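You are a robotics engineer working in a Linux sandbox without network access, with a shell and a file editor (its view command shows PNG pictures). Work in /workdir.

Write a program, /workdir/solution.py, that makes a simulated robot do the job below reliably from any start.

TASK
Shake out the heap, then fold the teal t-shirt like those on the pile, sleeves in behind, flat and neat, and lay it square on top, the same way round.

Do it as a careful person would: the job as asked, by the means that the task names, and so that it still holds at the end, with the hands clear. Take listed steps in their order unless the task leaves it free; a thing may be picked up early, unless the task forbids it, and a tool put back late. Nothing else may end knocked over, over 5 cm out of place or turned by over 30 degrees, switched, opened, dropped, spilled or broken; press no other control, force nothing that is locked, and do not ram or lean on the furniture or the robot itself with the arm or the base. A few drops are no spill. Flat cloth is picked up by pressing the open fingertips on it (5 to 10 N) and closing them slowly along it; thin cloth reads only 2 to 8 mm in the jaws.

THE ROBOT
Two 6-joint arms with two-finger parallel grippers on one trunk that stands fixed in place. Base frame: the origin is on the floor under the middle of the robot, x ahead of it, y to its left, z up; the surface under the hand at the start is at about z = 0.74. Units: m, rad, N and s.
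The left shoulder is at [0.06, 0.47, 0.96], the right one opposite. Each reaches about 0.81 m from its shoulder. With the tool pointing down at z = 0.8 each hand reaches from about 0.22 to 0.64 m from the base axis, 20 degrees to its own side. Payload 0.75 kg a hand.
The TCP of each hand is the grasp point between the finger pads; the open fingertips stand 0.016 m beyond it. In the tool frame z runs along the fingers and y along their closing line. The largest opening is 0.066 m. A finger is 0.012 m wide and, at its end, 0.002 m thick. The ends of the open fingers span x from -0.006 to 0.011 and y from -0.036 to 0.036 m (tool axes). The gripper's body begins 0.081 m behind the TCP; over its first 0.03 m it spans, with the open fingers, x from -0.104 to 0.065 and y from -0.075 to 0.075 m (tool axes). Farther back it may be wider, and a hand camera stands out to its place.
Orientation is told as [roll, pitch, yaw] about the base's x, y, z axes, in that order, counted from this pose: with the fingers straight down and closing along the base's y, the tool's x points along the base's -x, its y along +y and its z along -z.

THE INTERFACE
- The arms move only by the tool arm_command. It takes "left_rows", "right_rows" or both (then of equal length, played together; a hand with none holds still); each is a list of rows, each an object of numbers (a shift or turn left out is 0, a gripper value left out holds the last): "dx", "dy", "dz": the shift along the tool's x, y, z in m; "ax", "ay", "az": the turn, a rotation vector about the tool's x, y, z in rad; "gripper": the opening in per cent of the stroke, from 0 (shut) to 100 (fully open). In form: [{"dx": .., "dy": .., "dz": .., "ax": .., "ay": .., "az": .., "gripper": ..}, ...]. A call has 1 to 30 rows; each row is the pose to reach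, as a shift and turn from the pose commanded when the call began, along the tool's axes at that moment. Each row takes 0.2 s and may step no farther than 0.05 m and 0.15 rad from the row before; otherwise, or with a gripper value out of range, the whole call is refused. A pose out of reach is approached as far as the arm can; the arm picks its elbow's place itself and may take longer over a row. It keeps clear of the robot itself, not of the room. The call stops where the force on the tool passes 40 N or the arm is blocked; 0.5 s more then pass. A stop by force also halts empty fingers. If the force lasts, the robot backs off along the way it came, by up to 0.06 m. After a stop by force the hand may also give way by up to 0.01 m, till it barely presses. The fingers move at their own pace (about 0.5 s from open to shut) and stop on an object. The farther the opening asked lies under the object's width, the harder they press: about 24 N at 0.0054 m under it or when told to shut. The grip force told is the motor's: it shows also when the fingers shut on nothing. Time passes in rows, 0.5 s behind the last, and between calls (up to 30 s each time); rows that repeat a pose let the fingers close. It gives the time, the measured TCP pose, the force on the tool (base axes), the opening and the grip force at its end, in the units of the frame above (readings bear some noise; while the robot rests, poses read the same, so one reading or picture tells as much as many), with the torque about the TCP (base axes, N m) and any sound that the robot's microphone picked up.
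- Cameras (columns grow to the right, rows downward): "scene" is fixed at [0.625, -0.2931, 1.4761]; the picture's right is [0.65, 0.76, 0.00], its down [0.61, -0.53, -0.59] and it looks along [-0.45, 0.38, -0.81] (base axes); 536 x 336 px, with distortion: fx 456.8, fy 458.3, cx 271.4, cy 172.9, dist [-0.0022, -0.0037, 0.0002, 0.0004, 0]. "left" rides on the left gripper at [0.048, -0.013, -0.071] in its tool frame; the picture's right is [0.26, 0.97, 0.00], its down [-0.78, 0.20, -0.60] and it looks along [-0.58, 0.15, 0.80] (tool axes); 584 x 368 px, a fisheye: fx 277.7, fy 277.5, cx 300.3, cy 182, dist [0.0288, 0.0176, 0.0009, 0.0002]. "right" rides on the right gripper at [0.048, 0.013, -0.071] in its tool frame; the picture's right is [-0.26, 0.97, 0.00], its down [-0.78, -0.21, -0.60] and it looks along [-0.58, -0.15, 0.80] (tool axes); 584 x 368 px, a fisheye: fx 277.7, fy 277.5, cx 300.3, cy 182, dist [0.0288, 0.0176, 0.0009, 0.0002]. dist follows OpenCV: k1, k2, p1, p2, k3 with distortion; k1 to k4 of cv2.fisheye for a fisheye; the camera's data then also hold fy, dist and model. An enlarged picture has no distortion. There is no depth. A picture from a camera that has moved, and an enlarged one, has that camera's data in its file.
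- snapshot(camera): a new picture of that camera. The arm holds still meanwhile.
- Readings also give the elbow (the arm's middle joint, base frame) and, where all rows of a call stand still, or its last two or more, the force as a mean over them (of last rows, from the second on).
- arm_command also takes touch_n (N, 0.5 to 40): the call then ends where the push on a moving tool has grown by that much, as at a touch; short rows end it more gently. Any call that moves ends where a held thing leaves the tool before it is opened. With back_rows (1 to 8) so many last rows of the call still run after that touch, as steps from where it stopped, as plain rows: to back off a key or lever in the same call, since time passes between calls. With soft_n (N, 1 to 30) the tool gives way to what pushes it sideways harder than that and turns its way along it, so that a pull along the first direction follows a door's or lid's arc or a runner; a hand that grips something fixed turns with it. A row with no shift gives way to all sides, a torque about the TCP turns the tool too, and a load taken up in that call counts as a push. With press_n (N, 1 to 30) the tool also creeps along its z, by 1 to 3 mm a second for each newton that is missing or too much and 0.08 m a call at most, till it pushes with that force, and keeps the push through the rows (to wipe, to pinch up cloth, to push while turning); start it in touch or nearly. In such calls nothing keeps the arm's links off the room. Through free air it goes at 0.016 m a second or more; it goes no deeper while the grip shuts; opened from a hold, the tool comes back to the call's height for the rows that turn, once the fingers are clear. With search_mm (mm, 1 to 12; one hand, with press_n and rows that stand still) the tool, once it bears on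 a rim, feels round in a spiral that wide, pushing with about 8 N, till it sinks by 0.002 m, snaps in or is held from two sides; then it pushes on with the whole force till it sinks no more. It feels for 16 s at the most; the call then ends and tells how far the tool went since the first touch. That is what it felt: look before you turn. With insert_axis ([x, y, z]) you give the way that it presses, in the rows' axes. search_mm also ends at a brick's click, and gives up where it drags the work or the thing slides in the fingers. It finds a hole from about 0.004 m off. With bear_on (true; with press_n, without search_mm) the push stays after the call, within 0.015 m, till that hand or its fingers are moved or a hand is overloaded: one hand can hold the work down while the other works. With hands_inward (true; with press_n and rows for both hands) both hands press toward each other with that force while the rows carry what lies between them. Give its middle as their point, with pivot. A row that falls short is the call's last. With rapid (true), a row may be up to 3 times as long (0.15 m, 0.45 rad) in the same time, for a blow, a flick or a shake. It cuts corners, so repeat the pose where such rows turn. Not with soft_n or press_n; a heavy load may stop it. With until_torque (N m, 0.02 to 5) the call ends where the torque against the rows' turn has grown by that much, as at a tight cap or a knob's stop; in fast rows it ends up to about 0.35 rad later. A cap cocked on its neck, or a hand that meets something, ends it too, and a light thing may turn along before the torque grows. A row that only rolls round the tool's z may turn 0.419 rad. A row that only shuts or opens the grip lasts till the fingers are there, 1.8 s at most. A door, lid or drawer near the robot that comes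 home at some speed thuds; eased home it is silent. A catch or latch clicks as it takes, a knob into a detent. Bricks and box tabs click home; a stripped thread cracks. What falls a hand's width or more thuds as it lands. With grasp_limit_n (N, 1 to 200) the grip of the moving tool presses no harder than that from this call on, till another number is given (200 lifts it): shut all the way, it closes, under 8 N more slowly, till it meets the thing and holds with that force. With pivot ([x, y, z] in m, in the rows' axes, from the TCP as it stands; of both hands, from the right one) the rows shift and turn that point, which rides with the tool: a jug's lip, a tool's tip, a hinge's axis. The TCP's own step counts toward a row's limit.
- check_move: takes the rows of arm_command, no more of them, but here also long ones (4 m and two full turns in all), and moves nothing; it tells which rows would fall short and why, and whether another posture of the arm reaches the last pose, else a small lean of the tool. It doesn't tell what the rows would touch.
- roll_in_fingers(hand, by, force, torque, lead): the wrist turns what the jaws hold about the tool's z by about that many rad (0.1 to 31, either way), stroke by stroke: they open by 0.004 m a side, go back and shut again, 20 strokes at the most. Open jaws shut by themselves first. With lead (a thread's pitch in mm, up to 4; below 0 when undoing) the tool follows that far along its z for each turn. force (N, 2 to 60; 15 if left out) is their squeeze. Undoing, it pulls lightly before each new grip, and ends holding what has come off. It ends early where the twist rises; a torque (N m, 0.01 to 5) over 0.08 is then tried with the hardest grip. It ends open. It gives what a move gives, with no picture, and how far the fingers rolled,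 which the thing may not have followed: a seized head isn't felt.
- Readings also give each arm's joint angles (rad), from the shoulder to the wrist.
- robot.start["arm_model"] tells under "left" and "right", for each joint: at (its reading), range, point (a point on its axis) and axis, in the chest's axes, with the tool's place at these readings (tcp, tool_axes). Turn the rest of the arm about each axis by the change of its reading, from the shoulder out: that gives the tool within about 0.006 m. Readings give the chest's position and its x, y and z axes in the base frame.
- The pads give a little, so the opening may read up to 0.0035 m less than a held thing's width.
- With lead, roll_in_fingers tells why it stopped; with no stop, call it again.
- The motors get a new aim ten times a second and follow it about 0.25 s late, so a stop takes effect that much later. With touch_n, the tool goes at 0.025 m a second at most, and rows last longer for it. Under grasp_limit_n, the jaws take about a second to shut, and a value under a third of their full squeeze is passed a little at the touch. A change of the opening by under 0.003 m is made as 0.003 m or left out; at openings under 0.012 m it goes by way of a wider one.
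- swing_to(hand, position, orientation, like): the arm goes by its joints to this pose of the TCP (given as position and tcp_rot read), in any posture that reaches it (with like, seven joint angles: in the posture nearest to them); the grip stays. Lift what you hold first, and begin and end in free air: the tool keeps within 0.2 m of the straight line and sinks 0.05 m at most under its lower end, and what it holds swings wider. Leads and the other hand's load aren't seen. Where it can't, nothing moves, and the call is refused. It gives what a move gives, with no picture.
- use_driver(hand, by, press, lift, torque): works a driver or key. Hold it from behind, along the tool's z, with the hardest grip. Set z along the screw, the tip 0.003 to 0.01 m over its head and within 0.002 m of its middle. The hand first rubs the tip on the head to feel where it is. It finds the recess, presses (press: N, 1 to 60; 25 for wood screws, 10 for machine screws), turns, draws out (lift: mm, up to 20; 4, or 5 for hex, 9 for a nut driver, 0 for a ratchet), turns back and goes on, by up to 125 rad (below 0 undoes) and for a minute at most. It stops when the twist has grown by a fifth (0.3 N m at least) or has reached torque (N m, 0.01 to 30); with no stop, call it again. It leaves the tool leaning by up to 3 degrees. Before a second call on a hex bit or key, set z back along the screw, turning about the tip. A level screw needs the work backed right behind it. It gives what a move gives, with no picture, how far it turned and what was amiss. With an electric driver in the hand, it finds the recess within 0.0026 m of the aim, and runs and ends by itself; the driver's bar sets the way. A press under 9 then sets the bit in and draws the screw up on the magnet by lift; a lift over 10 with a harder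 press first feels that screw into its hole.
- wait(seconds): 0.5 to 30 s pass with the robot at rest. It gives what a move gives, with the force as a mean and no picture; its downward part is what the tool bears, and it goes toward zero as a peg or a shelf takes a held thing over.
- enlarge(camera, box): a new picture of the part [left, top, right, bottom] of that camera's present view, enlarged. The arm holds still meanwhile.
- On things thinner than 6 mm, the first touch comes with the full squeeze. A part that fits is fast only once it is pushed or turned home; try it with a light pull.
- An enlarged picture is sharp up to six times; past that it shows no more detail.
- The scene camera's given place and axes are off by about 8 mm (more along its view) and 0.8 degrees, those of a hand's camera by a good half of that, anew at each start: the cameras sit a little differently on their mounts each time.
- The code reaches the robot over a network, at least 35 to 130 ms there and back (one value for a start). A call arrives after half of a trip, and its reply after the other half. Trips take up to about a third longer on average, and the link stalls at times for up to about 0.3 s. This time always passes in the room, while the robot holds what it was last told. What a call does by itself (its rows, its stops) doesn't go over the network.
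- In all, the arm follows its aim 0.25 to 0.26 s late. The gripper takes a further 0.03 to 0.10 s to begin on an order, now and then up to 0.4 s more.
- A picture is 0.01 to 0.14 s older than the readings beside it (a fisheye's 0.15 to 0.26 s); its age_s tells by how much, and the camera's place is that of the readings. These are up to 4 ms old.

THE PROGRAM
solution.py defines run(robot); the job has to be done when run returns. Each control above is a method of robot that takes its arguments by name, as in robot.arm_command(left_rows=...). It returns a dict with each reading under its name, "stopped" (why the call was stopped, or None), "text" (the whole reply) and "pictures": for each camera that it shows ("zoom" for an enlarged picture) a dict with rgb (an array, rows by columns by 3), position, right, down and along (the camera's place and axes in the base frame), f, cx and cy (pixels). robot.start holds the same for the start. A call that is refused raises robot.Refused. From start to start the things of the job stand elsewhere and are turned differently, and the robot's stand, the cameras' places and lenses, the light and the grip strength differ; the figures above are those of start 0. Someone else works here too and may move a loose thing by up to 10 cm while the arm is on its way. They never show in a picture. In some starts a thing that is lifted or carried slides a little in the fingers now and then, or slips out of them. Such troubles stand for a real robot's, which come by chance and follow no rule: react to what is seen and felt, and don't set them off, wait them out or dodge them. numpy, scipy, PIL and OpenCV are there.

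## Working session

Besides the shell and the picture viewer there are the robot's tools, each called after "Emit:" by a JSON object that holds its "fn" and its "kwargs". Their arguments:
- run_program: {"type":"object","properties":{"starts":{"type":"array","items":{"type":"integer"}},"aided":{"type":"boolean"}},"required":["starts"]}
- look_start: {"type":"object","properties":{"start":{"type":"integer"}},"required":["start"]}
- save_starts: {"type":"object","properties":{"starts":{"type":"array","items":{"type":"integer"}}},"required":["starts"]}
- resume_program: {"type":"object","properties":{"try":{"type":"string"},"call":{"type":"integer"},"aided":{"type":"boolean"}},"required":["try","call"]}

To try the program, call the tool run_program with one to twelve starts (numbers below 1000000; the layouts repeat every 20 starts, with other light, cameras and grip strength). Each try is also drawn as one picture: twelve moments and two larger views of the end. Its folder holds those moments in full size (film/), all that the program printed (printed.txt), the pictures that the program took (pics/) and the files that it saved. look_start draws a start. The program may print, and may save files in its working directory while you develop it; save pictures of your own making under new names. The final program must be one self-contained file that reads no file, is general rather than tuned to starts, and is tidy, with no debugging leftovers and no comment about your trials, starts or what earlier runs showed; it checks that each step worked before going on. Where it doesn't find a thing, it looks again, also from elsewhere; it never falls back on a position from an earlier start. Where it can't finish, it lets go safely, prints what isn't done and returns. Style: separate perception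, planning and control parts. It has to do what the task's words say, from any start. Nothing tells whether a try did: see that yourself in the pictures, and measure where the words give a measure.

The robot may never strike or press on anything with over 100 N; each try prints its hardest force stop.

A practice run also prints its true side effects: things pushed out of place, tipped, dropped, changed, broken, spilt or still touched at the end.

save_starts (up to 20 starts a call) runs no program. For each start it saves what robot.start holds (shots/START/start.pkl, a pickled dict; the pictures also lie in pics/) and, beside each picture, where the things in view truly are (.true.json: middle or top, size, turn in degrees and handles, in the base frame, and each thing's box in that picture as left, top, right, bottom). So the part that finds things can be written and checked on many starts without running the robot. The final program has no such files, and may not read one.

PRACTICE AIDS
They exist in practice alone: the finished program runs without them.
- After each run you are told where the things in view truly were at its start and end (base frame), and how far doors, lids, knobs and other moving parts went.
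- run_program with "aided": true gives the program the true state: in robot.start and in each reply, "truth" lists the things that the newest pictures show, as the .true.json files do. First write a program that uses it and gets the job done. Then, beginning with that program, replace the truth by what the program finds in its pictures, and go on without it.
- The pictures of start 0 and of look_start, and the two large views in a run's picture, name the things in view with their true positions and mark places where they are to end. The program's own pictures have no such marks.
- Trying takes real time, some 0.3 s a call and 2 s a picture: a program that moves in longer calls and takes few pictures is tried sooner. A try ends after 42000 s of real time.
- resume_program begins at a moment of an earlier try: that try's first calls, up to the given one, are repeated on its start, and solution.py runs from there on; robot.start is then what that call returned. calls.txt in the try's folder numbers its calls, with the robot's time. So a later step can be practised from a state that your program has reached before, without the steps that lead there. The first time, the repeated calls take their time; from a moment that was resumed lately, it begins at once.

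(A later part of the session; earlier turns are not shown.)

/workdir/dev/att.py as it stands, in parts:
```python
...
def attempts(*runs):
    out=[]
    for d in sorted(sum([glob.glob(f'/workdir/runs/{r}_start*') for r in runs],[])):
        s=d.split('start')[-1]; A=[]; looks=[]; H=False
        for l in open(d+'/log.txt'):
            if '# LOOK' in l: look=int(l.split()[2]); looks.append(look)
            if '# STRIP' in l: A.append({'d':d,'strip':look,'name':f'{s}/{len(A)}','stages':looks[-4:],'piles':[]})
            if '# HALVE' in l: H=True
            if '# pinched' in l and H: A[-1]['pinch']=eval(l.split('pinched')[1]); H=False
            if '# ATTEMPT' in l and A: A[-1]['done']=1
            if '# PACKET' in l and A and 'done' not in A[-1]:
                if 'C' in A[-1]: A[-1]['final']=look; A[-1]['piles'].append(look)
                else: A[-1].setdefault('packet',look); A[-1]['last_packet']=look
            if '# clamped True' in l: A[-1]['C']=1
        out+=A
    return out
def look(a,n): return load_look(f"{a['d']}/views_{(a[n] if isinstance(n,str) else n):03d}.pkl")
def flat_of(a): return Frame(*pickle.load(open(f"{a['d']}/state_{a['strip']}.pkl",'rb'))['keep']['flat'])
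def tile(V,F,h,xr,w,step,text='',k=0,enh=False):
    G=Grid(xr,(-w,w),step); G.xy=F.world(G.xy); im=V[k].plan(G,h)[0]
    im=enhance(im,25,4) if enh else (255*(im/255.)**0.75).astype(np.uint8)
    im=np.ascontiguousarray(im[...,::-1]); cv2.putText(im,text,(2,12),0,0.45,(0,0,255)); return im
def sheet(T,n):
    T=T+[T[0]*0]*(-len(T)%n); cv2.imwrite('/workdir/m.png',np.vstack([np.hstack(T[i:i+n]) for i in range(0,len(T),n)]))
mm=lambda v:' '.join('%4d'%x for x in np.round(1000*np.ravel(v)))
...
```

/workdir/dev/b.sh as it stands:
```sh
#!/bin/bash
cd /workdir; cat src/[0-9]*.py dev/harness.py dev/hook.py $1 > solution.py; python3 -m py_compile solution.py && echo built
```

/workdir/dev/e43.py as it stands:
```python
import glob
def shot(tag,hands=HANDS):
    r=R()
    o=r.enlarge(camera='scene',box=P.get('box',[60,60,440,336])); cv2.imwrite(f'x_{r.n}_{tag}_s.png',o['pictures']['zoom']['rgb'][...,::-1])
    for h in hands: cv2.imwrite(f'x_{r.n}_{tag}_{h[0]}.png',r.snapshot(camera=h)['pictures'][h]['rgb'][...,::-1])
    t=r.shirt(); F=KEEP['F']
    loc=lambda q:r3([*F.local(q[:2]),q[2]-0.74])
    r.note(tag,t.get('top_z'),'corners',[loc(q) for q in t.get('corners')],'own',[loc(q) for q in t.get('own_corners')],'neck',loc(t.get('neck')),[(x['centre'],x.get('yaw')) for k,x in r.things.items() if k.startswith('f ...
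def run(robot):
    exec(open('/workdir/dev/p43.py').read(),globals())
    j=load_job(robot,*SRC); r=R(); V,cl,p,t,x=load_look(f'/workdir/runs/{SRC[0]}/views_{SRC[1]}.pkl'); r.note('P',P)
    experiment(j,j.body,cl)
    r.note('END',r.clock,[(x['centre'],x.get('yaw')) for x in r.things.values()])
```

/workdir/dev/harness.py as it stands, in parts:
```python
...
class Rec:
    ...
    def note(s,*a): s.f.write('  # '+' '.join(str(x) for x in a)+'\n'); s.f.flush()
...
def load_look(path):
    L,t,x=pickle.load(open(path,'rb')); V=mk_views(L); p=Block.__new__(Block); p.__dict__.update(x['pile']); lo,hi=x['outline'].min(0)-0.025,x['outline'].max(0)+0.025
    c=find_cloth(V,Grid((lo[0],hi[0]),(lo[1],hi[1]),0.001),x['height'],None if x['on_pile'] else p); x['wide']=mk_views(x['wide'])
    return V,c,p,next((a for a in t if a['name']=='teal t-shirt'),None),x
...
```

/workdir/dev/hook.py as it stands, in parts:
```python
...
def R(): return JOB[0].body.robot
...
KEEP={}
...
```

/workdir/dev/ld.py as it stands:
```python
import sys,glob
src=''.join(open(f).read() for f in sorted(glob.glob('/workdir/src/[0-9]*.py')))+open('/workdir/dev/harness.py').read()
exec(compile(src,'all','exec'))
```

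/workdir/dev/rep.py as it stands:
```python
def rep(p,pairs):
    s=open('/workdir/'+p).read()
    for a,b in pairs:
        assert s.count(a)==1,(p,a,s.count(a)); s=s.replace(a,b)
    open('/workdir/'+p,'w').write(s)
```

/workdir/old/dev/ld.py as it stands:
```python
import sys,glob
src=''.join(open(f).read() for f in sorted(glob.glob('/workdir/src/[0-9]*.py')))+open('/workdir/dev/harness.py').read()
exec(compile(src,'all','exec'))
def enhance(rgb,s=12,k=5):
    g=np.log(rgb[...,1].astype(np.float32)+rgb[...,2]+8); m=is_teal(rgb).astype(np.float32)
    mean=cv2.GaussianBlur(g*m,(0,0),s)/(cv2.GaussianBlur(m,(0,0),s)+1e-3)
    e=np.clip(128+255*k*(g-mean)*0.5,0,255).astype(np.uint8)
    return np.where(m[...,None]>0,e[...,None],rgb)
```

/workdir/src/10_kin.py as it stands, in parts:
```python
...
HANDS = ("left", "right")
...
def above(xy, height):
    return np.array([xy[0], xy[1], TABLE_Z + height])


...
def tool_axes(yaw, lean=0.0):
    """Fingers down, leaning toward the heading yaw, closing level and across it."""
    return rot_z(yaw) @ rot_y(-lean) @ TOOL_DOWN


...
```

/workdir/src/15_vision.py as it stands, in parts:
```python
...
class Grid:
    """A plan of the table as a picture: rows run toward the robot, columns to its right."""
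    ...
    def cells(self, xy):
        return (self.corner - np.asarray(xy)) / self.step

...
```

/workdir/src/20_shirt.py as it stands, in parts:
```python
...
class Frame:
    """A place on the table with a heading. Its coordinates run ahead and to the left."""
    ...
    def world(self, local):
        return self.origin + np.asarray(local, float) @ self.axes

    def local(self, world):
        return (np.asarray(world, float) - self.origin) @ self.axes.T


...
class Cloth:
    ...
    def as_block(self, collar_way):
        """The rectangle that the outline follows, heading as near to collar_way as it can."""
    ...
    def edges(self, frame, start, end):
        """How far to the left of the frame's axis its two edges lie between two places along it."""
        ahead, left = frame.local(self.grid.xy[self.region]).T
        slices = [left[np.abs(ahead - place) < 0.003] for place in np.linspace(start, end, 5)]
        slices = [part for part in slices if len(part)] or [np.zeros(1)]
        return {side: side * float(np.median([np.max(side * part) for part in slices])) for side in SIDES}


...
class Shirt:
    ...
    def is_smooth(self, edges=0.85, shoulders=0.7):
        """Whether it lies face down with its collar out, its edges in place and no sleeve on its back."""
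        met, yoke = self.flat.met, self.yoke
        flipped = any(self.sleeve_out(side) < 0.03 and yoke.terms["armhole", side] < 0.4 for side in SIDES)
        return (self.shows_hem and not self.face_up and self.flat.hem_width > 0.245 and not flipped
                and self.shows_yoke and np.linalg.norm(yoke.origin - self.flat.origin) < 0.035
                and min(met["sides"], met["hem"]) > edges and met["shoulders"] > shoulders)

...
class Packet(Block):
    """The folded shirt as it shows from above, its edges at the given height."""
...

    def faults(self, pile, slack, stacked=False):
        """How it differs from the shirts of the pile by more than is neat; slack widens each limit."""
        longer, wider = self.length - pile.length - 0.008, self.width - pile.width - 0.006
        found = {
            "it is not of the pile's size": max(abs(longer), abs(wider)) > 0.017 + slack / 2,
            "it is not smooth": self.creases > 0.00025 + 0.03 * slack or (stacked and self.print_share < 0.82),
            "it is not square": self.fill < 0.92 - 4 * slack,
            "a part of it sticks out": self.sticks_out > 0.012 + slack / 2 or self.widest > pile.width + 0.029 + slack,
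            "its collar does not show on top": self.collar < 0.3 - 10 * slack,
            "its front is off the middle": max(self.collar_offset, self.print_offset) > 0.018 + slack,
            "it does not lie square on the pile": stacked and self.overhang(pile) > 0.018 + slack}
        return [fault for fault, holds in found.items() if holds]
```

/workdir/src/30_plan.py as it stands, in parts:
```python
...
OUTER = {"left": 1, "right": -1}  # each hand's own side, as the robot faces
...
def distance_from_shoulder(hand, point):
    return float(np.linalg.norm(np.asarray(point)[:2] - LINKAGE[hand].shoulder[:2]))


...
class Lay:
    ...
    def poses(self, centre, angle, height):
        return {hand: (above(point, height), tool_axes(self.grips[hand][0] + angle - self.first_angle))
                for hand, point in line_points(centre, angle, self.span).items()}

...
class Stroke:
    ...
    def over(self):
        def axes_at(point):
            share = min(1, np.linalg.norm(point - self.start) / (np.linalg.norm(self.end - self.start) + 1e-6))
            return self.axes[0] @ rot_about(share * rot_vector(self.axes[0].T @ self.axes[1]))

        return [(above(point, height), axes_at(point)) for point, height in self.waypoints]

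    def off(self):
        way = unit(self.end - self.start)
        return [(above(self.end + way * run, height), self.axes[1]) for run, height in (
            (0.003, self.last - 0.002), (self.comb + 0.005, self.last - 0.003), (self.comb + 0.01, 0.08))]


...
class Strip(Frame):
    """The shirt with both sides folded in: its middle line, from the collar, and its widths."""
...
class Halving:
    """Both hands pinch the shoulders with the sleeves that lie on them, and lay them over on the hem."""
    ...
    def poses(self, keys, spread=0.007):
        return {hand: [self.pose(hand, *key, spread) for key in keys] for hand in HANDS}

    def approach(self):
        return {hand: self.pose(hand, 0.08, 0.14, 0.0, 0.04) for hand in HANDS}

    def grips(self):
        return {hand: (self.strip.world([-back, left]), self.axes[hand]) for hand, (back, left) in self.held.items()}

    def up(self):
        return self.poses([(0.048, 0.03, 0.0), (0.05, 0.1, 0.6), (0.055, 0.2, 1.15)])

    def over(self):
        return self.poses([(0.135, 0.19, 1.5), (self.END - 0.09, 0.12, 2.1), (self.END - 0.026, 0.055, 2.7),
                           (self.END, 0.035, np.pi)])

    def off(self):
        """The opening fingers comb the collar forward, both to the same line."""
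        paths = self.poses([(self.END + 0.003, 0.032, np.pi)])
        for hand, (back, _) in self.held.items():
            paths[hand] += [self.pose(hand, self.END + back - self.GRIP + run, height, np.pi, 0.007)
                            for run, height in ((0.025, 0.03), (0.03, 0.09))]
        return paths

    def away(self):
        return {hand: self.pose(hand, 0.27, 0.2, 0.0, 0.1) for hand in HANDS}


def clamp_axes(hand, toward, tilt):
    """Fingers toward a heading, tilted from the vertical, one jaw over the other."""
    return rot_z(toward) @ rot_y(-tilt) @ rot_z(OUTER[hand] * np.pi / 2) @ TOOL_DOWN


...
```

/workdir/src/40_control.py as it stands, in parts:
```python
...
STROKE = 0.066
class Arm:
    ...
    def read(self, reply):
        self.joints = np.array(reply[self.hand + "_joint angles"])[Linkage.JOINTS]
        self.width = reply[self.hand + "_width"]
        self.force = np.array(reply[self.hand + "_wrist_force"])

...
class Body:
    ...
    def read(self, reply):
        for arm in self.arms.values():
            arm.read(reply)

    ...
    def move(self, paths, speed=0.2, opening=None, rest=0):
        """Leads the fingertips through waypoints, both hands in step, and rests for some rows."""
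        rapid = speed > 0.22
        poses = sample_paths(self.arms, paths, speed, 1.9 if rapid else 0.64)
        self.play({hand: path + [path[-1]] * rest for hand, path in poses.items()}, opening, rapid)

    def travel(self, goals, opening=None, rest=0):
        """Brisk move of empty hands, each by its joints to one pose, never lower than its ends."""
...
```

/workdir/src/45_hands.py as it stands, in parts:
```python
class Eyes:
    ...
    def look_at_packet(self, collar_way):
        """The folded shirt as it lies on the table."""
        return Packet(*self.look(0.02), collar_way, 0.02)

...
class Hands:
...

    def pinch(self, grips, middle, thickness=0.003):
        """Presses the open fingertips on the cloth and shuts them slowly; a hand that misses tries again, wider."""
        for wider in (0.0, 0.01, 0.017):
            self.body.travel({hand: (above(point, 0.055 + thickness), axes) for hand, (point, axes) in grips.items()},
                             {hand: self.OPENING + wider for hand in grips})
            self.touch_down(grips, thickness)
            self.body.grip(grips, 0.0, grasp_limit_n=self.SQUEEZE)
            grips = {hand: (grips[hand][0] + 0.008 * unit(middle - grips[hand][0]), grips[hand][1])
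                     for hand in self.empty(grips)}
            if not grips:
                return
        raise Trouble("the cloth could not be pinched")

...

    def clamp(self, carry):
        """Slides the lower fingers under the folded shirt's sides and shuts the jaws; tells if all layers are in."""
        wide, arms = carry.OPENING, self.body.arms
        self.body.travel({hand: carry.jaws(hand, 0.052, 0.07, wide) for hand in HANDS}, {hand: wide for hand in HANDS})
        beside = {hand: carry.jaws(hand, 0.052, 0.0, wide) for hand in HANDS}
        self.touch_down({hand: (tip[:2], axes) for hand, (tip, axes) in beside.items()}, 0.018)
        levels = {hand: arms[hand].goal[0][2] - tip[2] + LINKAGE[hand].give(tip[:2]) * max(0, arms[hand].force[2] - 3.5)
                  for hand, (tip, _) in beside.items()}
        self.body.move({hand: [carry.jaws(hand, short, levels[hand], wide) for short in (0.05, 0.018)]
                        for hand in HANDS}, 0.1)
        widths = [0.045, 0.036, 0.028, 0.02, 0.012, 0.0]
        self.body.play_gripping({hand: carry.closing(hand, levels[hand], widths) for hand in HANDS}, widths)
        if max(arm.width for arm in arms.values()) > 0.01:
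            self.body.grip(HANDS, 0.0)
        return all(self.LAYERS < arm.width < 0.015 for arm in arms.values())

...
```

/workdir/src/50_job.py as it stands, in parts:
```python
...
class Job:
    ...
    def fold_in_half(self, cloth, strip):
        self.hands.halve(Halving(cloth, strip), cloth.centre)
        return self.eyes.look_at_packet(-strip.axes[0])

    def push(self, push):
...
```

```bash
cd /workdir && grep -E "# (LOOK|PACKET)" runs/057_start87/log.txt | grep -B1 PACKET | head -2 | cut -c1-150; sed -n '/^def tool_axes/,/^class/p' src/10_kin.py; sed -n '/^def find_cloth/,/^def [a-z_]*(/p' src/*.py | head -60; sed -n '/^class Cloth/,/^def /p' src/20_shirt.py src/15_vision.py| head -90; cat > dev/p43.py <<'E'
SRC=('057_start87',219)
P=dict(box=[200,90,440,300],h=0.027,lean=0.3)
def experiment(j,b,cl):
    H=j.hands; V=load_look(f'/workdir/runs/{SRC[0]}/views_{SRC[1]}.pkl')[0]
    pk=Packet(V,cl,np.array([1.,0]),0.02); KEEP['F']=pk; shot('a',[])
    for k in range(2):
        ax=tool_axes(pk.angle,P['lean']); e=-pk.length/2
        at=lambda a,h:(above(pk.world([e+a,0]),h),ax)
        b.travel({'right':at(0.1,0.09)},{'right':STROKE})
        b.move({'right':[at(0.11,P['h']),at(0.19,P['h'])]},0.1); shot('b',['right'])
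        b.move({'right':[at(0.245,P['h']),at(0.25,0.09)]},0.1)
        pk=j.eyes.look_at_packet(pk.axes[0]); shot('c',[])
        if pk.creases<0.0003: break
        P['h']-=0.006
E
dev/b.sh dev/e43.py
```

```text
  # LOOK 219 area 0.034 pile [0.419, 0.258, -14.181, 0.209, 0.173, 0.034] truth [0.25, 0.799, [0.567, -0.046, 0.787]] [([0.425, 0.256], -105.0), ([0.4
  # PACKET [0.512, -0.044, 12.764, 0.201, 0.173] fill 0.978 out 0.026 print 0.001 collar [0.318, 0.039] crease 13.9 share 0.856 wmax 0.205 overhang 0.
def tool_axes(yaw, lean=0.0):
    """Fingers down, leaning toward the heading yaw, closing level and across it."""
    return rot_z(yaw) @ rot_y(-lean) @ TOOL_DOWN


class Linkage:
def find_cloth(views, grid, height, pile=None):
    """The largest region of teal cloth, beside the pile if that is given, or None."""
    teal = teal_cells(views, grid, height)
    found = regions(grid, teal & ~grid.fill(pile.corners(0.015)) if pile else teal)
    return Cloth(grid, found[0], teal) if found else None


# The flat shirt, from the middle between the collar's peaks: ahead is where the collar points.
NECKLINE = np.array([[-0.008, 0.0], [-0.007, 0.025], [-0.003, 0.044], [0.0, 0.052], [-0.016, 0.064]])
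SHOULDER = np.array([[-0.016, 0.064], [-0.046, 0.132]])
ARMHOLE = np.array([[-0.052, 0.132], [-0.085, 0.128], [-0.122, 0.131], [-0.157, 0.142]])
BACK_COLLAR = np.array([[-0.022, 0.0], [-0.021, 0.025], [-0.017, 0.045]])
FRONT_COLLAR = np.array([[-0.062, 0.0], [-0.058, 0.022], [-0.047, 0.042], [-0.03, 0.055]])
SIDE = np.array([[-0.22, 0.158], [-0.42, 0.155]])
HEM = np.array([[-0.43, 0.0], [-0.43, 0.135]])
CUFF = np.array([[-0.113, 0.234], [-0.191, 0.181]])
SLEEVE = np.vstack([[-0.075, 0.175], CUFF, [-0.175, 0.165]])
CHEST = np.array([-0.16, 0.0])
PRINT_AREA = 0.0049


def on_side(part, side):
class Cloth:
    """A region of teal cloth with its outline, which runs anticlockwise, and its print."""

    STEP = 0.002

    def __init__(self, grid, region, teal):
        self.grid, self.region = grid, region
        self.area, self.centre = grid.area(region), grid.xy[region].mean(0)
        rough = ndimage.gaussian_filter1d(grid.outline(region), 0.002 / grid.step, axis=0, mode="wrap")
        if cv2.contourArea(rough.astype(np.float32), oriented=True) < 0:
            rough = rough[::-1]
        self.outline = resample(np.vstack([rough, rough[:1]]), self.STEP)
        self.depth = grid.step * (ndimage.distance_transform_edt(region) - ndimage.distance_transform_edt(~region))
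        self.printed = grid.xy[grid.morph(~teal & (self.depth > 0.006), cv2.MORPH_OPEN, 0.003)]
        self.print_area = len(self.printed) * grid.step ** 2

    def extreme(self, way):
        return self.outline[np.argmax(self.outline @ way)]

    def farthest_from(self, point):
        return self.outline[np.argmax(np.linalg.norm(self.outline - point, axis=1))]

    def edge_grip(self, point, inside=0.013, onward=0.0):
        """A place to pinch just inside the outline, so far on from where it passes nearest to the point."""
        index = np.argmin(np.linalg.norm(self.outline - point, axis=1)) + round(onward / self.STEP)
        return self.inset(self.outline[index % len(self.outline)], inside)

    def fit(self, pattern, start):
        """The frame near the start in which the pattern follows the outline best."""
        values = least_squares(lambda v: self.gaps(Frame(v[:2], v[2]), pattern), [*start.origin, start.angle],
                               loss="cauchy", f_scale=0.008, x_scale=[1, 1, 5], max_nfev=25).x
        return Frame(values[:2], values[2])

    def gaps(self, frame, points):
        return self.grid.sample(self.depth, frame.world(points))

    def tips(self):
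        """The corners that stand out of the outline, the sharpest first."""
        disc = self.grid.disc(0.035).astype(np.float32)
        cover = cv2.filter2D(self.region.astype(np.float32), -1, disc / disc.sum(), borderType=cv2.BORDER_CONSTANT)
        share = self.grid.sample(cover, self.outline)
        found = np.flatnonzero((share == ndimage.minimum_filter1d(share, 41, mode="wrap")) & (share < 0.44))
        return self.outline[found[np.argsort(share[found])]]

    def covers(self, polygon):
        """The share of the polygon that lies under the cloth."""
        within = self.grid.area(self.region & self.grid.fill(polygon))
        return within / cv2.contourArea(polygon.astype(np.float32))

    def inset(self, point, distance):
        """The point moved from the outline into the cloth around it."""
        cells = self.grid.xy[self.region]
        near = cells[np.linalg.norm(cells - point, axis=1) < 0.04]
        return point + distance * unit(near.mean(0) - point)

    def as_block(self, collar_way):
        """The rectangle that the outline follows, heading as near to collar_way as it can."""
        centre, _, degrees = cv2.minAreaRect(self.outline.astype(np.float32) * 1000)
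        angle = heading(collar_way) + wrap(np.radians(degrees) - heading(collar_way), np.pi / 2)
        start = [*np.array(centre) / 1000, angle, *np.ptp(Frame((0, 0), angle).local(self.outline), axis=0)]
        fit = least_squares(lambda v: Block(v[:2], *v[2:]).clearance(self.outline), start,
                            loss="cauchy", f_scale=0.005).x
        peaks = Frame(fit[:2], fit[2]).local(self.outline)[:, 0].max() - fit[3] / 2
        return Block(fit[:2] + direction(fit[2]) * peaks / 2, fit[2], fit[3] + peaks, fit[4])

    def edges(self, frame, start, end):
        """How far to the left of the frame's axis its two edges lie between two places along it."""
        ahead, left = frame.local(self.grid.xy[self.region]).T
        slices = [left[np.abs(ahead - place) < 0.003] for place in np.linspace(start, end, 5)]
        slices = [part for part in slices if len(part)] or [np.zeros(1)]
        return {side: side * float(np.median([np.max(side * part) for part in slices])) for side in SIDES}


def height_of(views, point):
built
```

Emit:
{"fn": "resume_program", "kwargs": {"try": "057_start87", "call": 219, "aided": true}}

```text
start 87: the program ran to its end; ended at 318 s after 23 calls; force stops 0; side effects: none; picture: runs/058_start87/film.png
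truly, at the start (base frame, m): teal t-shirt middle [0.463, -0.061, 0.772], its own corners (two of the hem, then the upper outer ends) [[0.376, -0.068, 0.742], [0.449, -0.056, 0.741], [0.509, -0.159, 0.741], [0.405, 0.015, 0.741]], the middle of its top edge [0.551, -0.084, 0.742], 21% lying open; folded teal t-shirt middle [0.422, 0.251, 0.771], turned -101.0 degrees; folded teal t-shirt middle [0.431, 0.249, 0.75], turned -103.0 degrees
truly, at the end (base frame, m): teal t-shirt middle [0.518, -0.041, 0.754], its own corners (two of the hem, then the upper outer ends) [[0.586, -0.04, 0.751], [0.598, -0.05, 0.752], [0.541, -0.01, 0.749], [0.502, 0.064, 0.741]], the middle of its top edge [0.636, -0.034, 0.743], 28% lying open
```

```bash
cd /workdir; ls runs | tail -3; grep -E "#|arm_command" runs/058_start87/log.txt | cut -c1-230; ls runs/058_start87/x_*; cat dev/xs.py
```

```text
057_start98
057_start99
058_start87
  # P {'box': [200, 90, 440, 300], 'h': 0.027, 'lean': 0.3}
  # PACKET [0.512, -0.044, 12.764, 0.201, 0.173] fill 0.978 out 0.026 print 0.001 collar [0.318, 0.039] crease 13.9 share 0.856 wmax 0.205 overhang 0.328
  # a 0.799 corners [[-0.089, 0.084, 0.017], [-0.095, -0.09, 0.017], [0.081, -0.092, 0.011], [0.104, 0.065, 0.031]] own [[0.073, -0.013, 0.01], [0.083, -0.024, 0.013], [0.036, 0.027, 0.008], [0.014, 0.107, 0.001]] neck [0.053, -0.
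221 arm_command t=300.5 real=2 rapid=True | r n=7 [0.5081, -0.0496, 0.8499] F=[-3.6, -2.3, -0.6] w=0.0655 
222 arm_command t=302.6 real=17  | r n=8 [0.5985, -0.0272, 0.7887] F=[1.3, 0.9, 1.0] w=0.0655 
  # b 0.778 corners [[-0.089, 0.084, 0.017], [-0.095, -0.09, 0.017], [0.12, -0.083, 0.037], [0.107, 0.071, 0.028]] own [[0.072, -0.012, 0.011], [0.082, -0.025, 0.013], [0.036, 0.027, 0.008], [0.014, 0.107, 0.001]] neck [0.121, -0.
225 arm_command t=304.7 real=22  | r n=7 [0.6493, -0.0193, 0.834] F=[-1.0, -1.0, -0.5] w=0.0655 
226 arm_command t=307.3 real=5 rapid=True | l n=10 [0.2877, 0.2049, 1.4088] F=[0.0, 1.5, -2.8] w=0.066 | r n=10 [0.2569, -0.207, 1.39] F=[0.6, 1.6, 4.2] w=0.0655 
  # LOOK 230 area 0.0368 pile [0.419, 0.258, -14.137, 0.209, 0.173, 0.034] truth [0.28, 0.777, [0.635, -0.033, 0.742]] [([0.425, 0.256], -105.0), ([0.432, 0.25], -103.0)] rss 175
  # PACKET [0.521, -0.04, 13.891, 0.222, 0.172] fill 0.964 out 0.025 print 0.001 collar [0.652, 0.016] crease 3.3 share 0.881 wmax 0.201 overhang 0.33
  # c 0.777 corners [[-0.089, 0.084, 0.017], [-0.095, -0.09, 0.016], [0.12, -0.085, 0.033], [0.108, 0.071, 0.027]] own [[0.072, -0.012, 0.011], [0.082, -0.025, 0.013], [0.036, 0.027, 0.008], [0.014, 0.107, 0.001]] neck [0.122, -0.
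232 arm_command t=310.0 real=2 rapid=True | r n=7 [0.5083, -0.0436, 0.8494] F=[-4.3, -4.9, -0.3] w=0.0655 
233 arm_command t=312.2 real=20  | r n=8 [0.5978, -0.0247, 0.7823] F=[1.9, 1.3, 1.2] w=0.0655 
  # b 0.777 corners [[-0.088, 0.084, 0.02], [-0.095, -0.09, 0.017], [0.122, -0.088, 0.028], [0.11, 0.07, 0.025]] own [[0.073, -0.013, 0.011], [0.082, -0.025, 0.011], [0.036, 0.027, 0.009], [0.014, 0.107, 0.001]] neck [0.124, -0.01
236 arm_command t=314.5 real=25  | r n=8 [0.6523, -0.012, 0.8545] F=[-3.8, -3.6, 0.9] w=0.0655 
237 arm_command t=317.1 real=2 rapid=True | l n=10 [0.2876, 0.2049, 1.4088] F=[-0.3, -0.1, -2.3] w=0.066 | r n=10 [0.2572, -0.2066, 1.3915] F=[0.4, -0.4, -0.3] w=0.0655 
  # LOOK 241 area 0.037 pile [0.419, 0.258, -14.197, 0.209, 0.173, 0.034] truth [0.28, 0.777, [0.636, -0.034, 0.743]] [([0.425, 0.256], -105.0), ([0.432, 0.25], -103.0)] rss 177
  # PACKET [0.522, -0.04, 13.514, 0.22, 0.172] fill 0.974 out 0.026 print 0.001 collar [0.744, 0.016] crease 2.2 share 0.905 wmax 0.202 overhang 0.329
  # c 0.777 corners [[-0.088, 0.084, 0.019], [-0.095, -0.09, 0.017], [0.122, -0.089, 0.026], [0.111, 0.07, 0.023]] own [[0.073, -0.013, 0.011], [0.082, -0.025, 0.012], [0.036, 0.027, 0.009], [0.014, 0.107, 0.001]] neck [0.123, -0.
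  # END 317.1 [([0.518, -0.041, 0.754], None), ([0.425, 0.256, 0.771], -105.0), ([0.432, 0.25, 0.75], -103.0)]
runs/058_start87/x_220_a_s.png
runs/058_start87/x_223_b_r.png
runs/058_start87/x_223_b_s.png
runs/058_start87/x_231_c_s.png
runs/058_start87/x_234_b_r.png
runs/058_start87/x_234_b_s.png
runs/058_start87/x_242_c_s.png
# usage: xs.py run... : sheet of an experiment's pictures
import cv2,glob,sys,numpy as np,os
def fit(f,w=400,h=270):
    im=cv2.imread(f); k=min(w/im.shape[1],h/im.shape[0]); im=cv2.resize(im,None,fx=k,fy=k,interpolation=cv2.INTER_AREA); im=(255*(im/255.)**0.7).astype(np.uint8)
    t=np.zeros((h,w,3),np.uint8); t[:im.shape[0],:im.shape[1]]=im; cv2.putText(t,f.split('/')[3][:3]+' '+f.split('/')[-1][:-4],(5,20),0,0.5,(0,0,255),2); return t
I=[]
for r in sys.argv[1:]:
    d='/workdir/runs/'+r
    F=sorted(glob.glob(d+'/x_*.png'),key=lambda f:int(f.split('/')[-1].split('_')[1])); F=[f for f in F if f[-5] in os.environ.get('CAM','sr')]
    I+=[fit(f) for f in F]+[fit(f) for f in sorted(glob.glob(d+'/pics/*_zoom.png'),key=lambda f:int(f.split('/')[-1].split('_')[0]))[-3:-1]]
    while len(I)%5: I.append(I[0]*0)
cv2.imwrite('/workdir/m.png',np.vstack([np.hstack(I[i:i+5]) for i in range(0,len(I),5)]))
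```

```bash
cd /workdir && python3 dev/xs.py 058_start87
```

```text
(no output)
```

View /workdir/m.png

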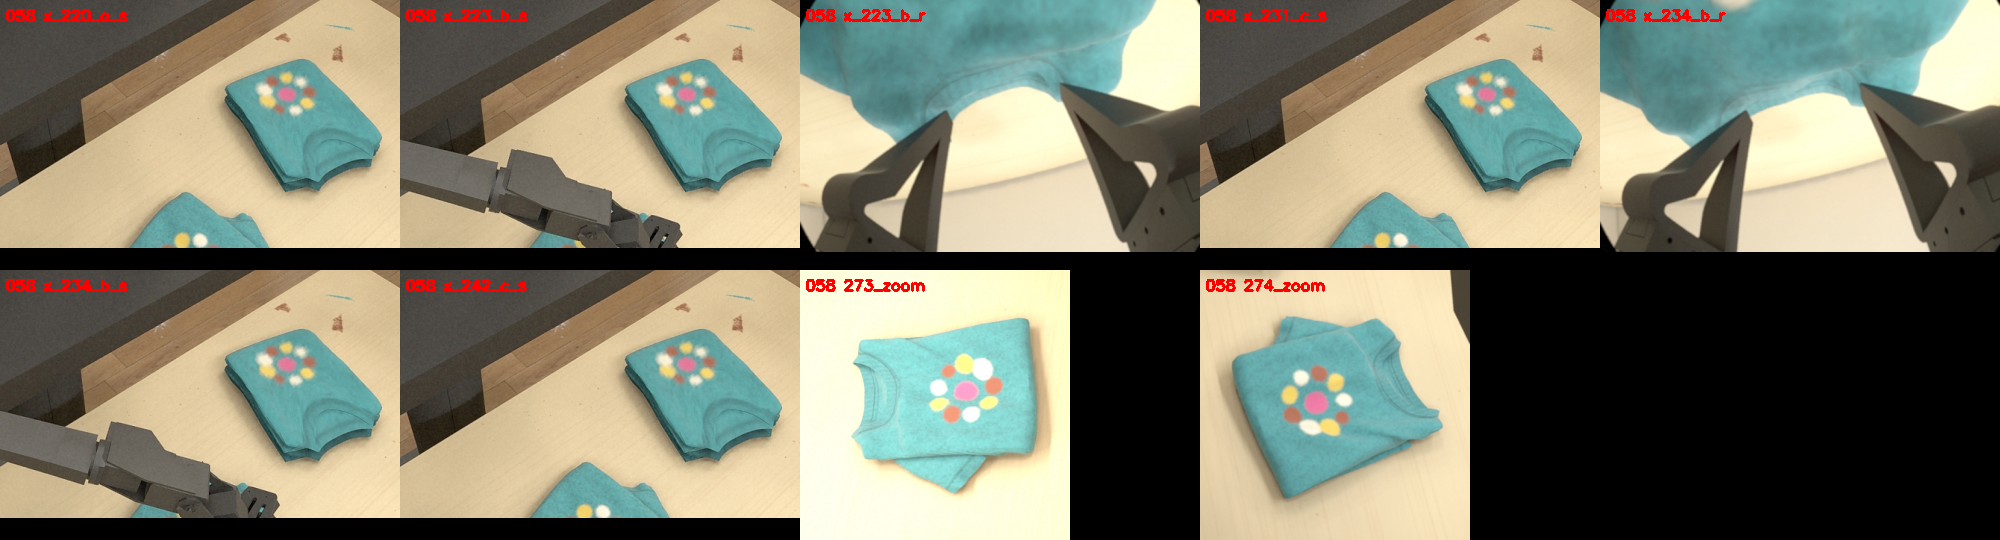

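```bash
cd /workdir && cat > /tmp/a.py <<'E'
exec(open('/workdir/dev/att.py').read())
A=attempts('057'); T=[]
for a in A:
    V,c,p,t,x=look(a,'strip'); st=Strip(c,flat_of(a)); H=Halving(c,st)
    s=f"{a['name']} L {mm(H.held['left'])} R {mm(H.held['right'])} pinch {[q[2] for q in a['pinch']]} at {mm(st.local(a['pinch'][0][0][:2]))} cuffs {mm([st.local(q[:2]) for q in t['own_corners'][2:]])}"
    if 'packet' in a:
        V2,c2,p,t2,x=look(a,'packet'); pk=c2.as_block(-st.axes[0])
        s+=f" | cuffs {mm([[*pk.local(q[:2]),q[2]-0.74] for q in t2['own_corners'][2:]])}"
    if 'final' in a:
        V2,c2,p,t2,x=look(a,'final'); pk=c2.as_block(p.axes[0])
        s+=f" | {mm([[*pk.local(q[:2]),q[2]-0.74] for q in t2['own_corners'][2:]])}"
    F=Frame(st.world([-0.09,0]),st.angle+np.pi); im=tile(V,F,0.008,(-0.11,0.13),0.12,0.0007,a['name'],0,True); G=Grid((-0.11,0.13),(-0.12,0.12),0.0007)
    for q in a['pinch']: cv2.circle(im,tuple(int(v) for v in G.cells(F.local(q[0][:2]))[::-1]),4,(0,0,255),1)
    T.append(im)
    print(s)
sheet(T,6)
E
python3 /tmp/a.py
```

```text
Traceback (most recent call last):
  File "/tmp/a.py", line 5, in <module>
    s=f"{a['name']} L {mm(H.held['left'])} R {mm(H.held['right'])} pinch {[q[2] for q in a['pinch']]} at {mm(st.local(a['pinch'][0][0][:2]))} cuffs {mm([st.local(q[:2]) for q in t['own_corners'][2:]])}"
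                                                                                         ~^^^^^^^^^
KeyError: 'pinch'
```

View /workdir/m.png

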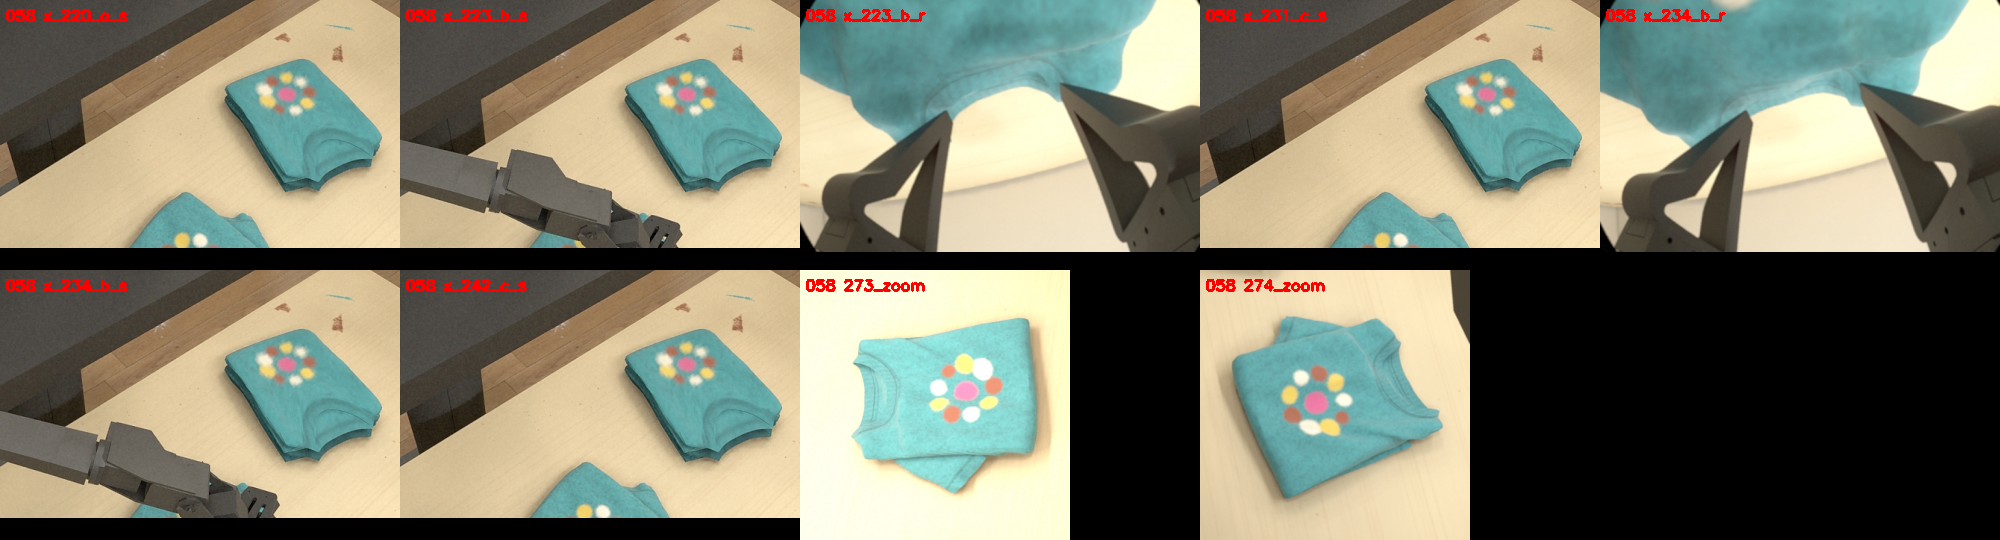

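```bash
cd /workdir && sed -i "s/if '# HALVE' in l: H=True/if '# STRIP' in l: H=True/" dev/att.py && python3 /tmp/a.py
```

```text
84/0 L   42  -75 R   42   76 pinch [0.0019, 0.0024] at  -54  -71 cuffs -100  -45 -107   22 | cuffs   24   33   29    8   45   20 |   21   38   69    3   50   59
85/0 L   44  -77 R   42   73 pinch [0.0046, 0.0032] at  -51  -71 cuffs -116  -39 -112   18 | cuffs   18   31   15   22   83   12 |  -28  -27   46   34   96   30
86/0 L   52  -77 R   42   66 pinch [0.0024, 0.003] at  -70  -65 cuffs -114  -42 -121   20 | cuffs   12   41   20   29    2    8 |    6   46   59   21    6   50
87/0 L   42  -69 R   42   65 pinch [0.002, 0.0045] at  -46  -62 cuffs -130   -9 -107   36 | cuffs   36   27    8   14  107    1
87/1 L   57  -79 R   42   71 pinch [0.0022, 0.0027] at  -62  -71 cuffs -122  -37 -125   27 | cuffs    5  -54   10    4   65   14 |    5  -49   51    1   75   51
88/0 L   42  -76 R   42   71 pinch [0.0027, 0.0021] at  -50  -73 cuffs -100    8  -98   35 | cuffs   11    2   11   35   86    4 |    4   -5   52   39   91   35
89/0 L   58  -82 R   42   70 pinch [0.0036, 0.003] at  -68  -71 cuffs -114  -28 -111    5 | cuffs   28   35   15   46  -16    9 |   22   47   55   40  -17   51
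90/0 L   43  -80 R   42   74 pinch [0.0024, 0.002] at  -56  -71 cuffs -110  -45  -99   29 | cuffs   21   23   23   26   48   13 |    1    9   43    4   50   43
91/0 L   57  -81 R   42   75 pinch [0.0034, 0.0034] at  -66  -77 cuffs -117  -31 -106   33 | cuffs   23   29   14   46  -14    6 |   22   38   55   45   -9   49
92/0 L   63  -83 R   42   74 pinch [0.0069, 0.0042] at  -70  -78 cuffs -115  -48 -106   26 | cuffs   18   33   17   42    1   14
92/1 L   42  -80 R   42   68 pinch [0.0066, 0.0021] at  -50  -72 cuffs -113  -29 -102   21
95/0 L   45  -74 R   42   71 pinch [0.0016, 0.0023] at  -57  -66 cuffs -115   -4  -99   29 | cuffs  -30  -67   13    2   75   15
98/0 L   62  -76 R   42   66 pinch [0.0018, 0.0036] at  -66  -67 cuffs -122  -56 -116   19 | cuffs   33   60   25   34   55   18
98/1 L   58  -80 R   42   72 pinch [0.0023, 0.0031] at  -64  -74 cuffs -117  -46 -109   10 | cuffs   16   51   15   38  -18    5 |   14   58   61   39  -13   48
99/0 L   47  -75 R   42   68 pinch [0.0036, 0.0036] at  -53  -70 cuffs -109  -62  -99   29 | cuffs   40   60   18   56  -18   11
99/1 L   50  -80 R   42   74 pinch [0.0029, 0.0036] at  -64  -78 cuffs -118  -30 -105   36 | cuffs   38  -55    9   34   77    8 |   34  -34   58   39   88   22
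```

View /workdir/m.png

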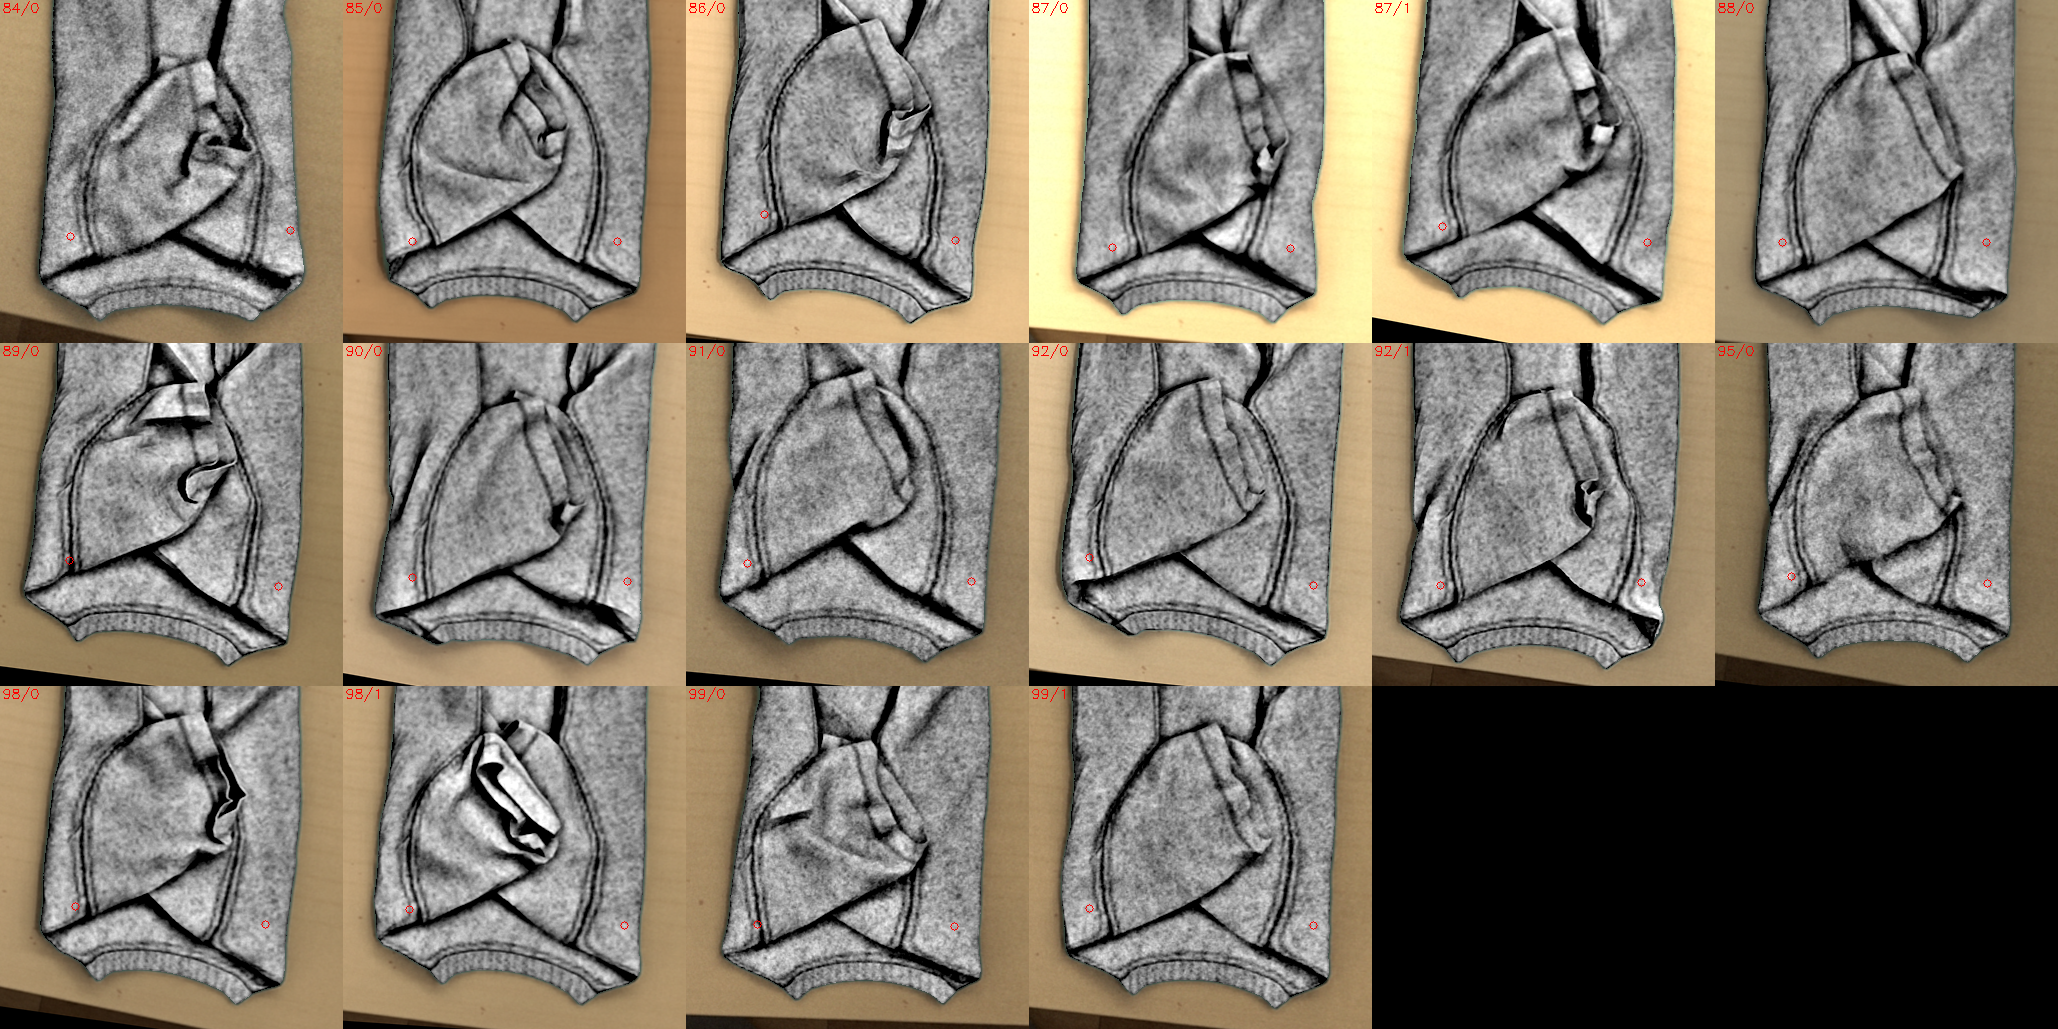

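```bash
cd /workdir && cat > /tmp/e.py <<'E'
exec(open('/workdir/dev/rep.py').read())
rep('src/30_plan.py',[('''def clamp_axes(hand, toward, tilt):''','''def plan_sweep(packet, height):
    """The hand, and its poses, to sweep the collar forward and smooth with the open fingers."""
    hand = min(HANDS, key=lambda hand: distance_from_shoulder(hand, packet.world([0.13, 0])))
    return hand, [(above(packet.world([run - packet.length / 2, 0]), rise), tool_axes(packet.angle, 0.3))
                  for run, rise in ((0.065, 0.09), (0.075, height), (0.24, height), (0.24, 0.09))]


def clamp_axes(hand, toward, tilt):''')])
rep('src/45_hands.py',[('''    def clamp(self, carry):''','''    def sweep(self, hand, poses):
        self.body.travel({hand: poses[0]}, {hand: STROKE})
        self.body.move({hand: poses[1:]}, 0.1)

    def clamp(self, carry):'''),
('''    def pinch(self, grips, middle, thickness=0.003):''','''    def pinch(self, grips, middle, thickness=0.003, opening=OPENING):'''),
('''{hand: self.OPENING + wider for hand in grips})''','''{hand: opening + wider for hand in grips})''')])
rep('src/50_job.py',[('''        return self.eyes.look_at_packet(-strip.axes[0])
''','''        packet = self.eyes.look_at_packet(-strip.axes[0])
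        for height in (0.027, 0.021):
            if not packet.is_smooth(-0.003):
                self.hands.sweep(*plan_sweep(packet, height))
                packet = self.eyes.look_at_packet(-strip.axes[0])
        return packet
''')])
rep('src/20_shirt.py',[('''    def faults(self, pile, slack, stacked=False):''','''    def is_smooth(self, slack):
        return self.creases < 0.00025 + 0.03 * slack

    def faults(self, pile, slack, stacked=False):'''),
('''self.creases > 0.00025 + 0.03 * slack or (stacked''','''not self.is_smooth(slack) or (stacked''')])
E
python3 /tmp/e.py; cat > dev/p43.py <<'E'
SRC=('057_start87',205)
P=dict(box=[110,110,390,336],back=0.072,inset=0.024,opening=0.045)
def experiment(j,b,cl):
    H=j.hands; st=Strip(cl,Frame(*KEEP['flat'])); KEEP['F']=st; hv=Halving(cl,st)
    for h in HANDS:
        side=-OUTER[h]; hv.held[h]=P['back'],side*max(0.061,side*cl.edges(st,-P['back']-0.018,-P['back']+0.002)[side]-P['inset'])
    R().note('held',hv.held)
    b.travel(hv.approach()); H.pinch(hv.grips(),cl.centre,0.011,P['opening']); shot('p',[])
    b.move(hv.up(),0.15,rest=1); shot('up',[])
    o=hv.over(); b.move({h:p[:2] for h,p in o.items()},0.15); shot('mid',[])
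    b.move({h:p[2:] for h,p in o.items()},0.15,rest=1); shot('over',[])
    b.move(hv.off(),0.08,{h:0.025 for h in HANDS}); b.travel(hv.away())
    pk=j.eyes.look_at_packet(-st.axes[0]); shot('off',[])
    for height in (0.027,0.021):
        if not pk.is_smooth(-0.003):
            H.sweep(*plan_sweep(pk,height)); pk=j.eyes.look_at_packet(-st.axes[0]); shot('sw',[])
E
dev/b.sh dev/e43.py
```

```text
built
```

Emit:
{"fn": "resume_program", "kwargs": {"try": "057_start87", "call": 205, "aided": true}}

```text
start 87: the program ran to its end; ended at 309 s after 28 calls; force stops 0; side effects: none; picture: runs/059_start87/film.png
truly, at the start (base frame, m): teal t-shirt middle [0.463, -0.061, 0.772], its own corners (two of the hem, then the upper outer ends) [[0.376, -0.068, 0.742], [0.449, -0.056, 0.741], [0.509, -0.159, 0.741], [0.405, 0.015, 0.741]], the middle of its top edge [0.551, -0.084, 0.742], 21% lying open; folded teal t-shirt middle [0.422, 0.251, 0.771], turned -101.0 degrees; folded teal t-shirt middle [0.431, 0.249, 0.75], turned -103.0 degrees
truly, at the end (base frame, m): teal t-shirt middle [0.528, -0.045, 0.754], its own corners (two of the hem, then the upper outer ends) [[0.587, -0.05, 0.748], [0.594, -0.056, 0.751], [0.542, -0.018, 0.753], [0.581, -0.067, 0.751]], the middle of its top edge [0.642, -0.031, 0.756], 28% lying open
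```

```bash
cd /workdir; cat > dev/ex.sh <<'E'
#!/bin/bash
cd /workdir; grep -E "  # (P |pinched|PACKET|held|[a-z]+ 0\.|[a-z]+ 1\.)" runs/$1/log.txt | sed -E "s/corners .* own \[\[[^]]*\], \[[^]]*\],/cuffs/; s/\[\(\[0.4.*//" | cut -c1-200
E
chmod +x dev/ex.sh; dev/ex.sh 059_start87; python3 dev/xs.py 059_start87
```

```text
  # P {'box': [110, 110, 390, 336], 'back': 0.072, 'inset': 0.024, 'opening': 0.045}
  # held {'left': (0.072, -0.061), 'right': (0.072, 0.061)}
  # pinched [([0.317, -0.0, 0.748], [-3.4, 2.0, 7.4], 0.0043), ([0.332, -0.109, 0.748], [0.1, 0.3, 7.0], 0.0057)]
  # p 0.778 cuffs [-0.118, -0.015, 0.015], [-0.103, 0.028, 0.031]] neck [-0.029, 0.009, 0.002] 
  # up 0.937 cuffs [-0.108, -0.016, 0.151], [-0.106, 0.03, 0.175]] neck [-0.042, 0.005, 0.138] 
  # mid 0.857 cuffs [-0.246, -0.016, 0.063], [-0.259, 0.036, 0.085]] neck [-0.195, 0.007, 0.061] 
  # over 0.798 cuffs [-0.295, -0.013, 0.011], [-0.33, 0.037, 0.017]] neck [-0.254, 0.011, 0.029] 
  # PACKET [0.517, -0.044, 5.006, 0.193, 0.17] fill 0.939 out 0.005 print 0.005 collar [0.287, 0.003] crease 7.6 share 0.902 wmax 0.177 overhang 0.309
  # off 0.811 cuffs [-0.295, -0.014, 0.013], [-0.33, 0.038, 0.01]] neck [-0.292, 0.009, 0.034] 
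  # PACKET [0.531, -0.041, 7.164, 0.221, 0.168] fill 0.968 out 0.005 print 0.006 collar [0.745, 0.0] crease 0.2 share 0.998 wmax 0.177 overhang 0.314
  # sw 0.776 cuffs [-0.295, -0.015, 0.013], [-0.33, 0.038, 0.011]] neck [-0.394, 0.008, 0.016] 
```

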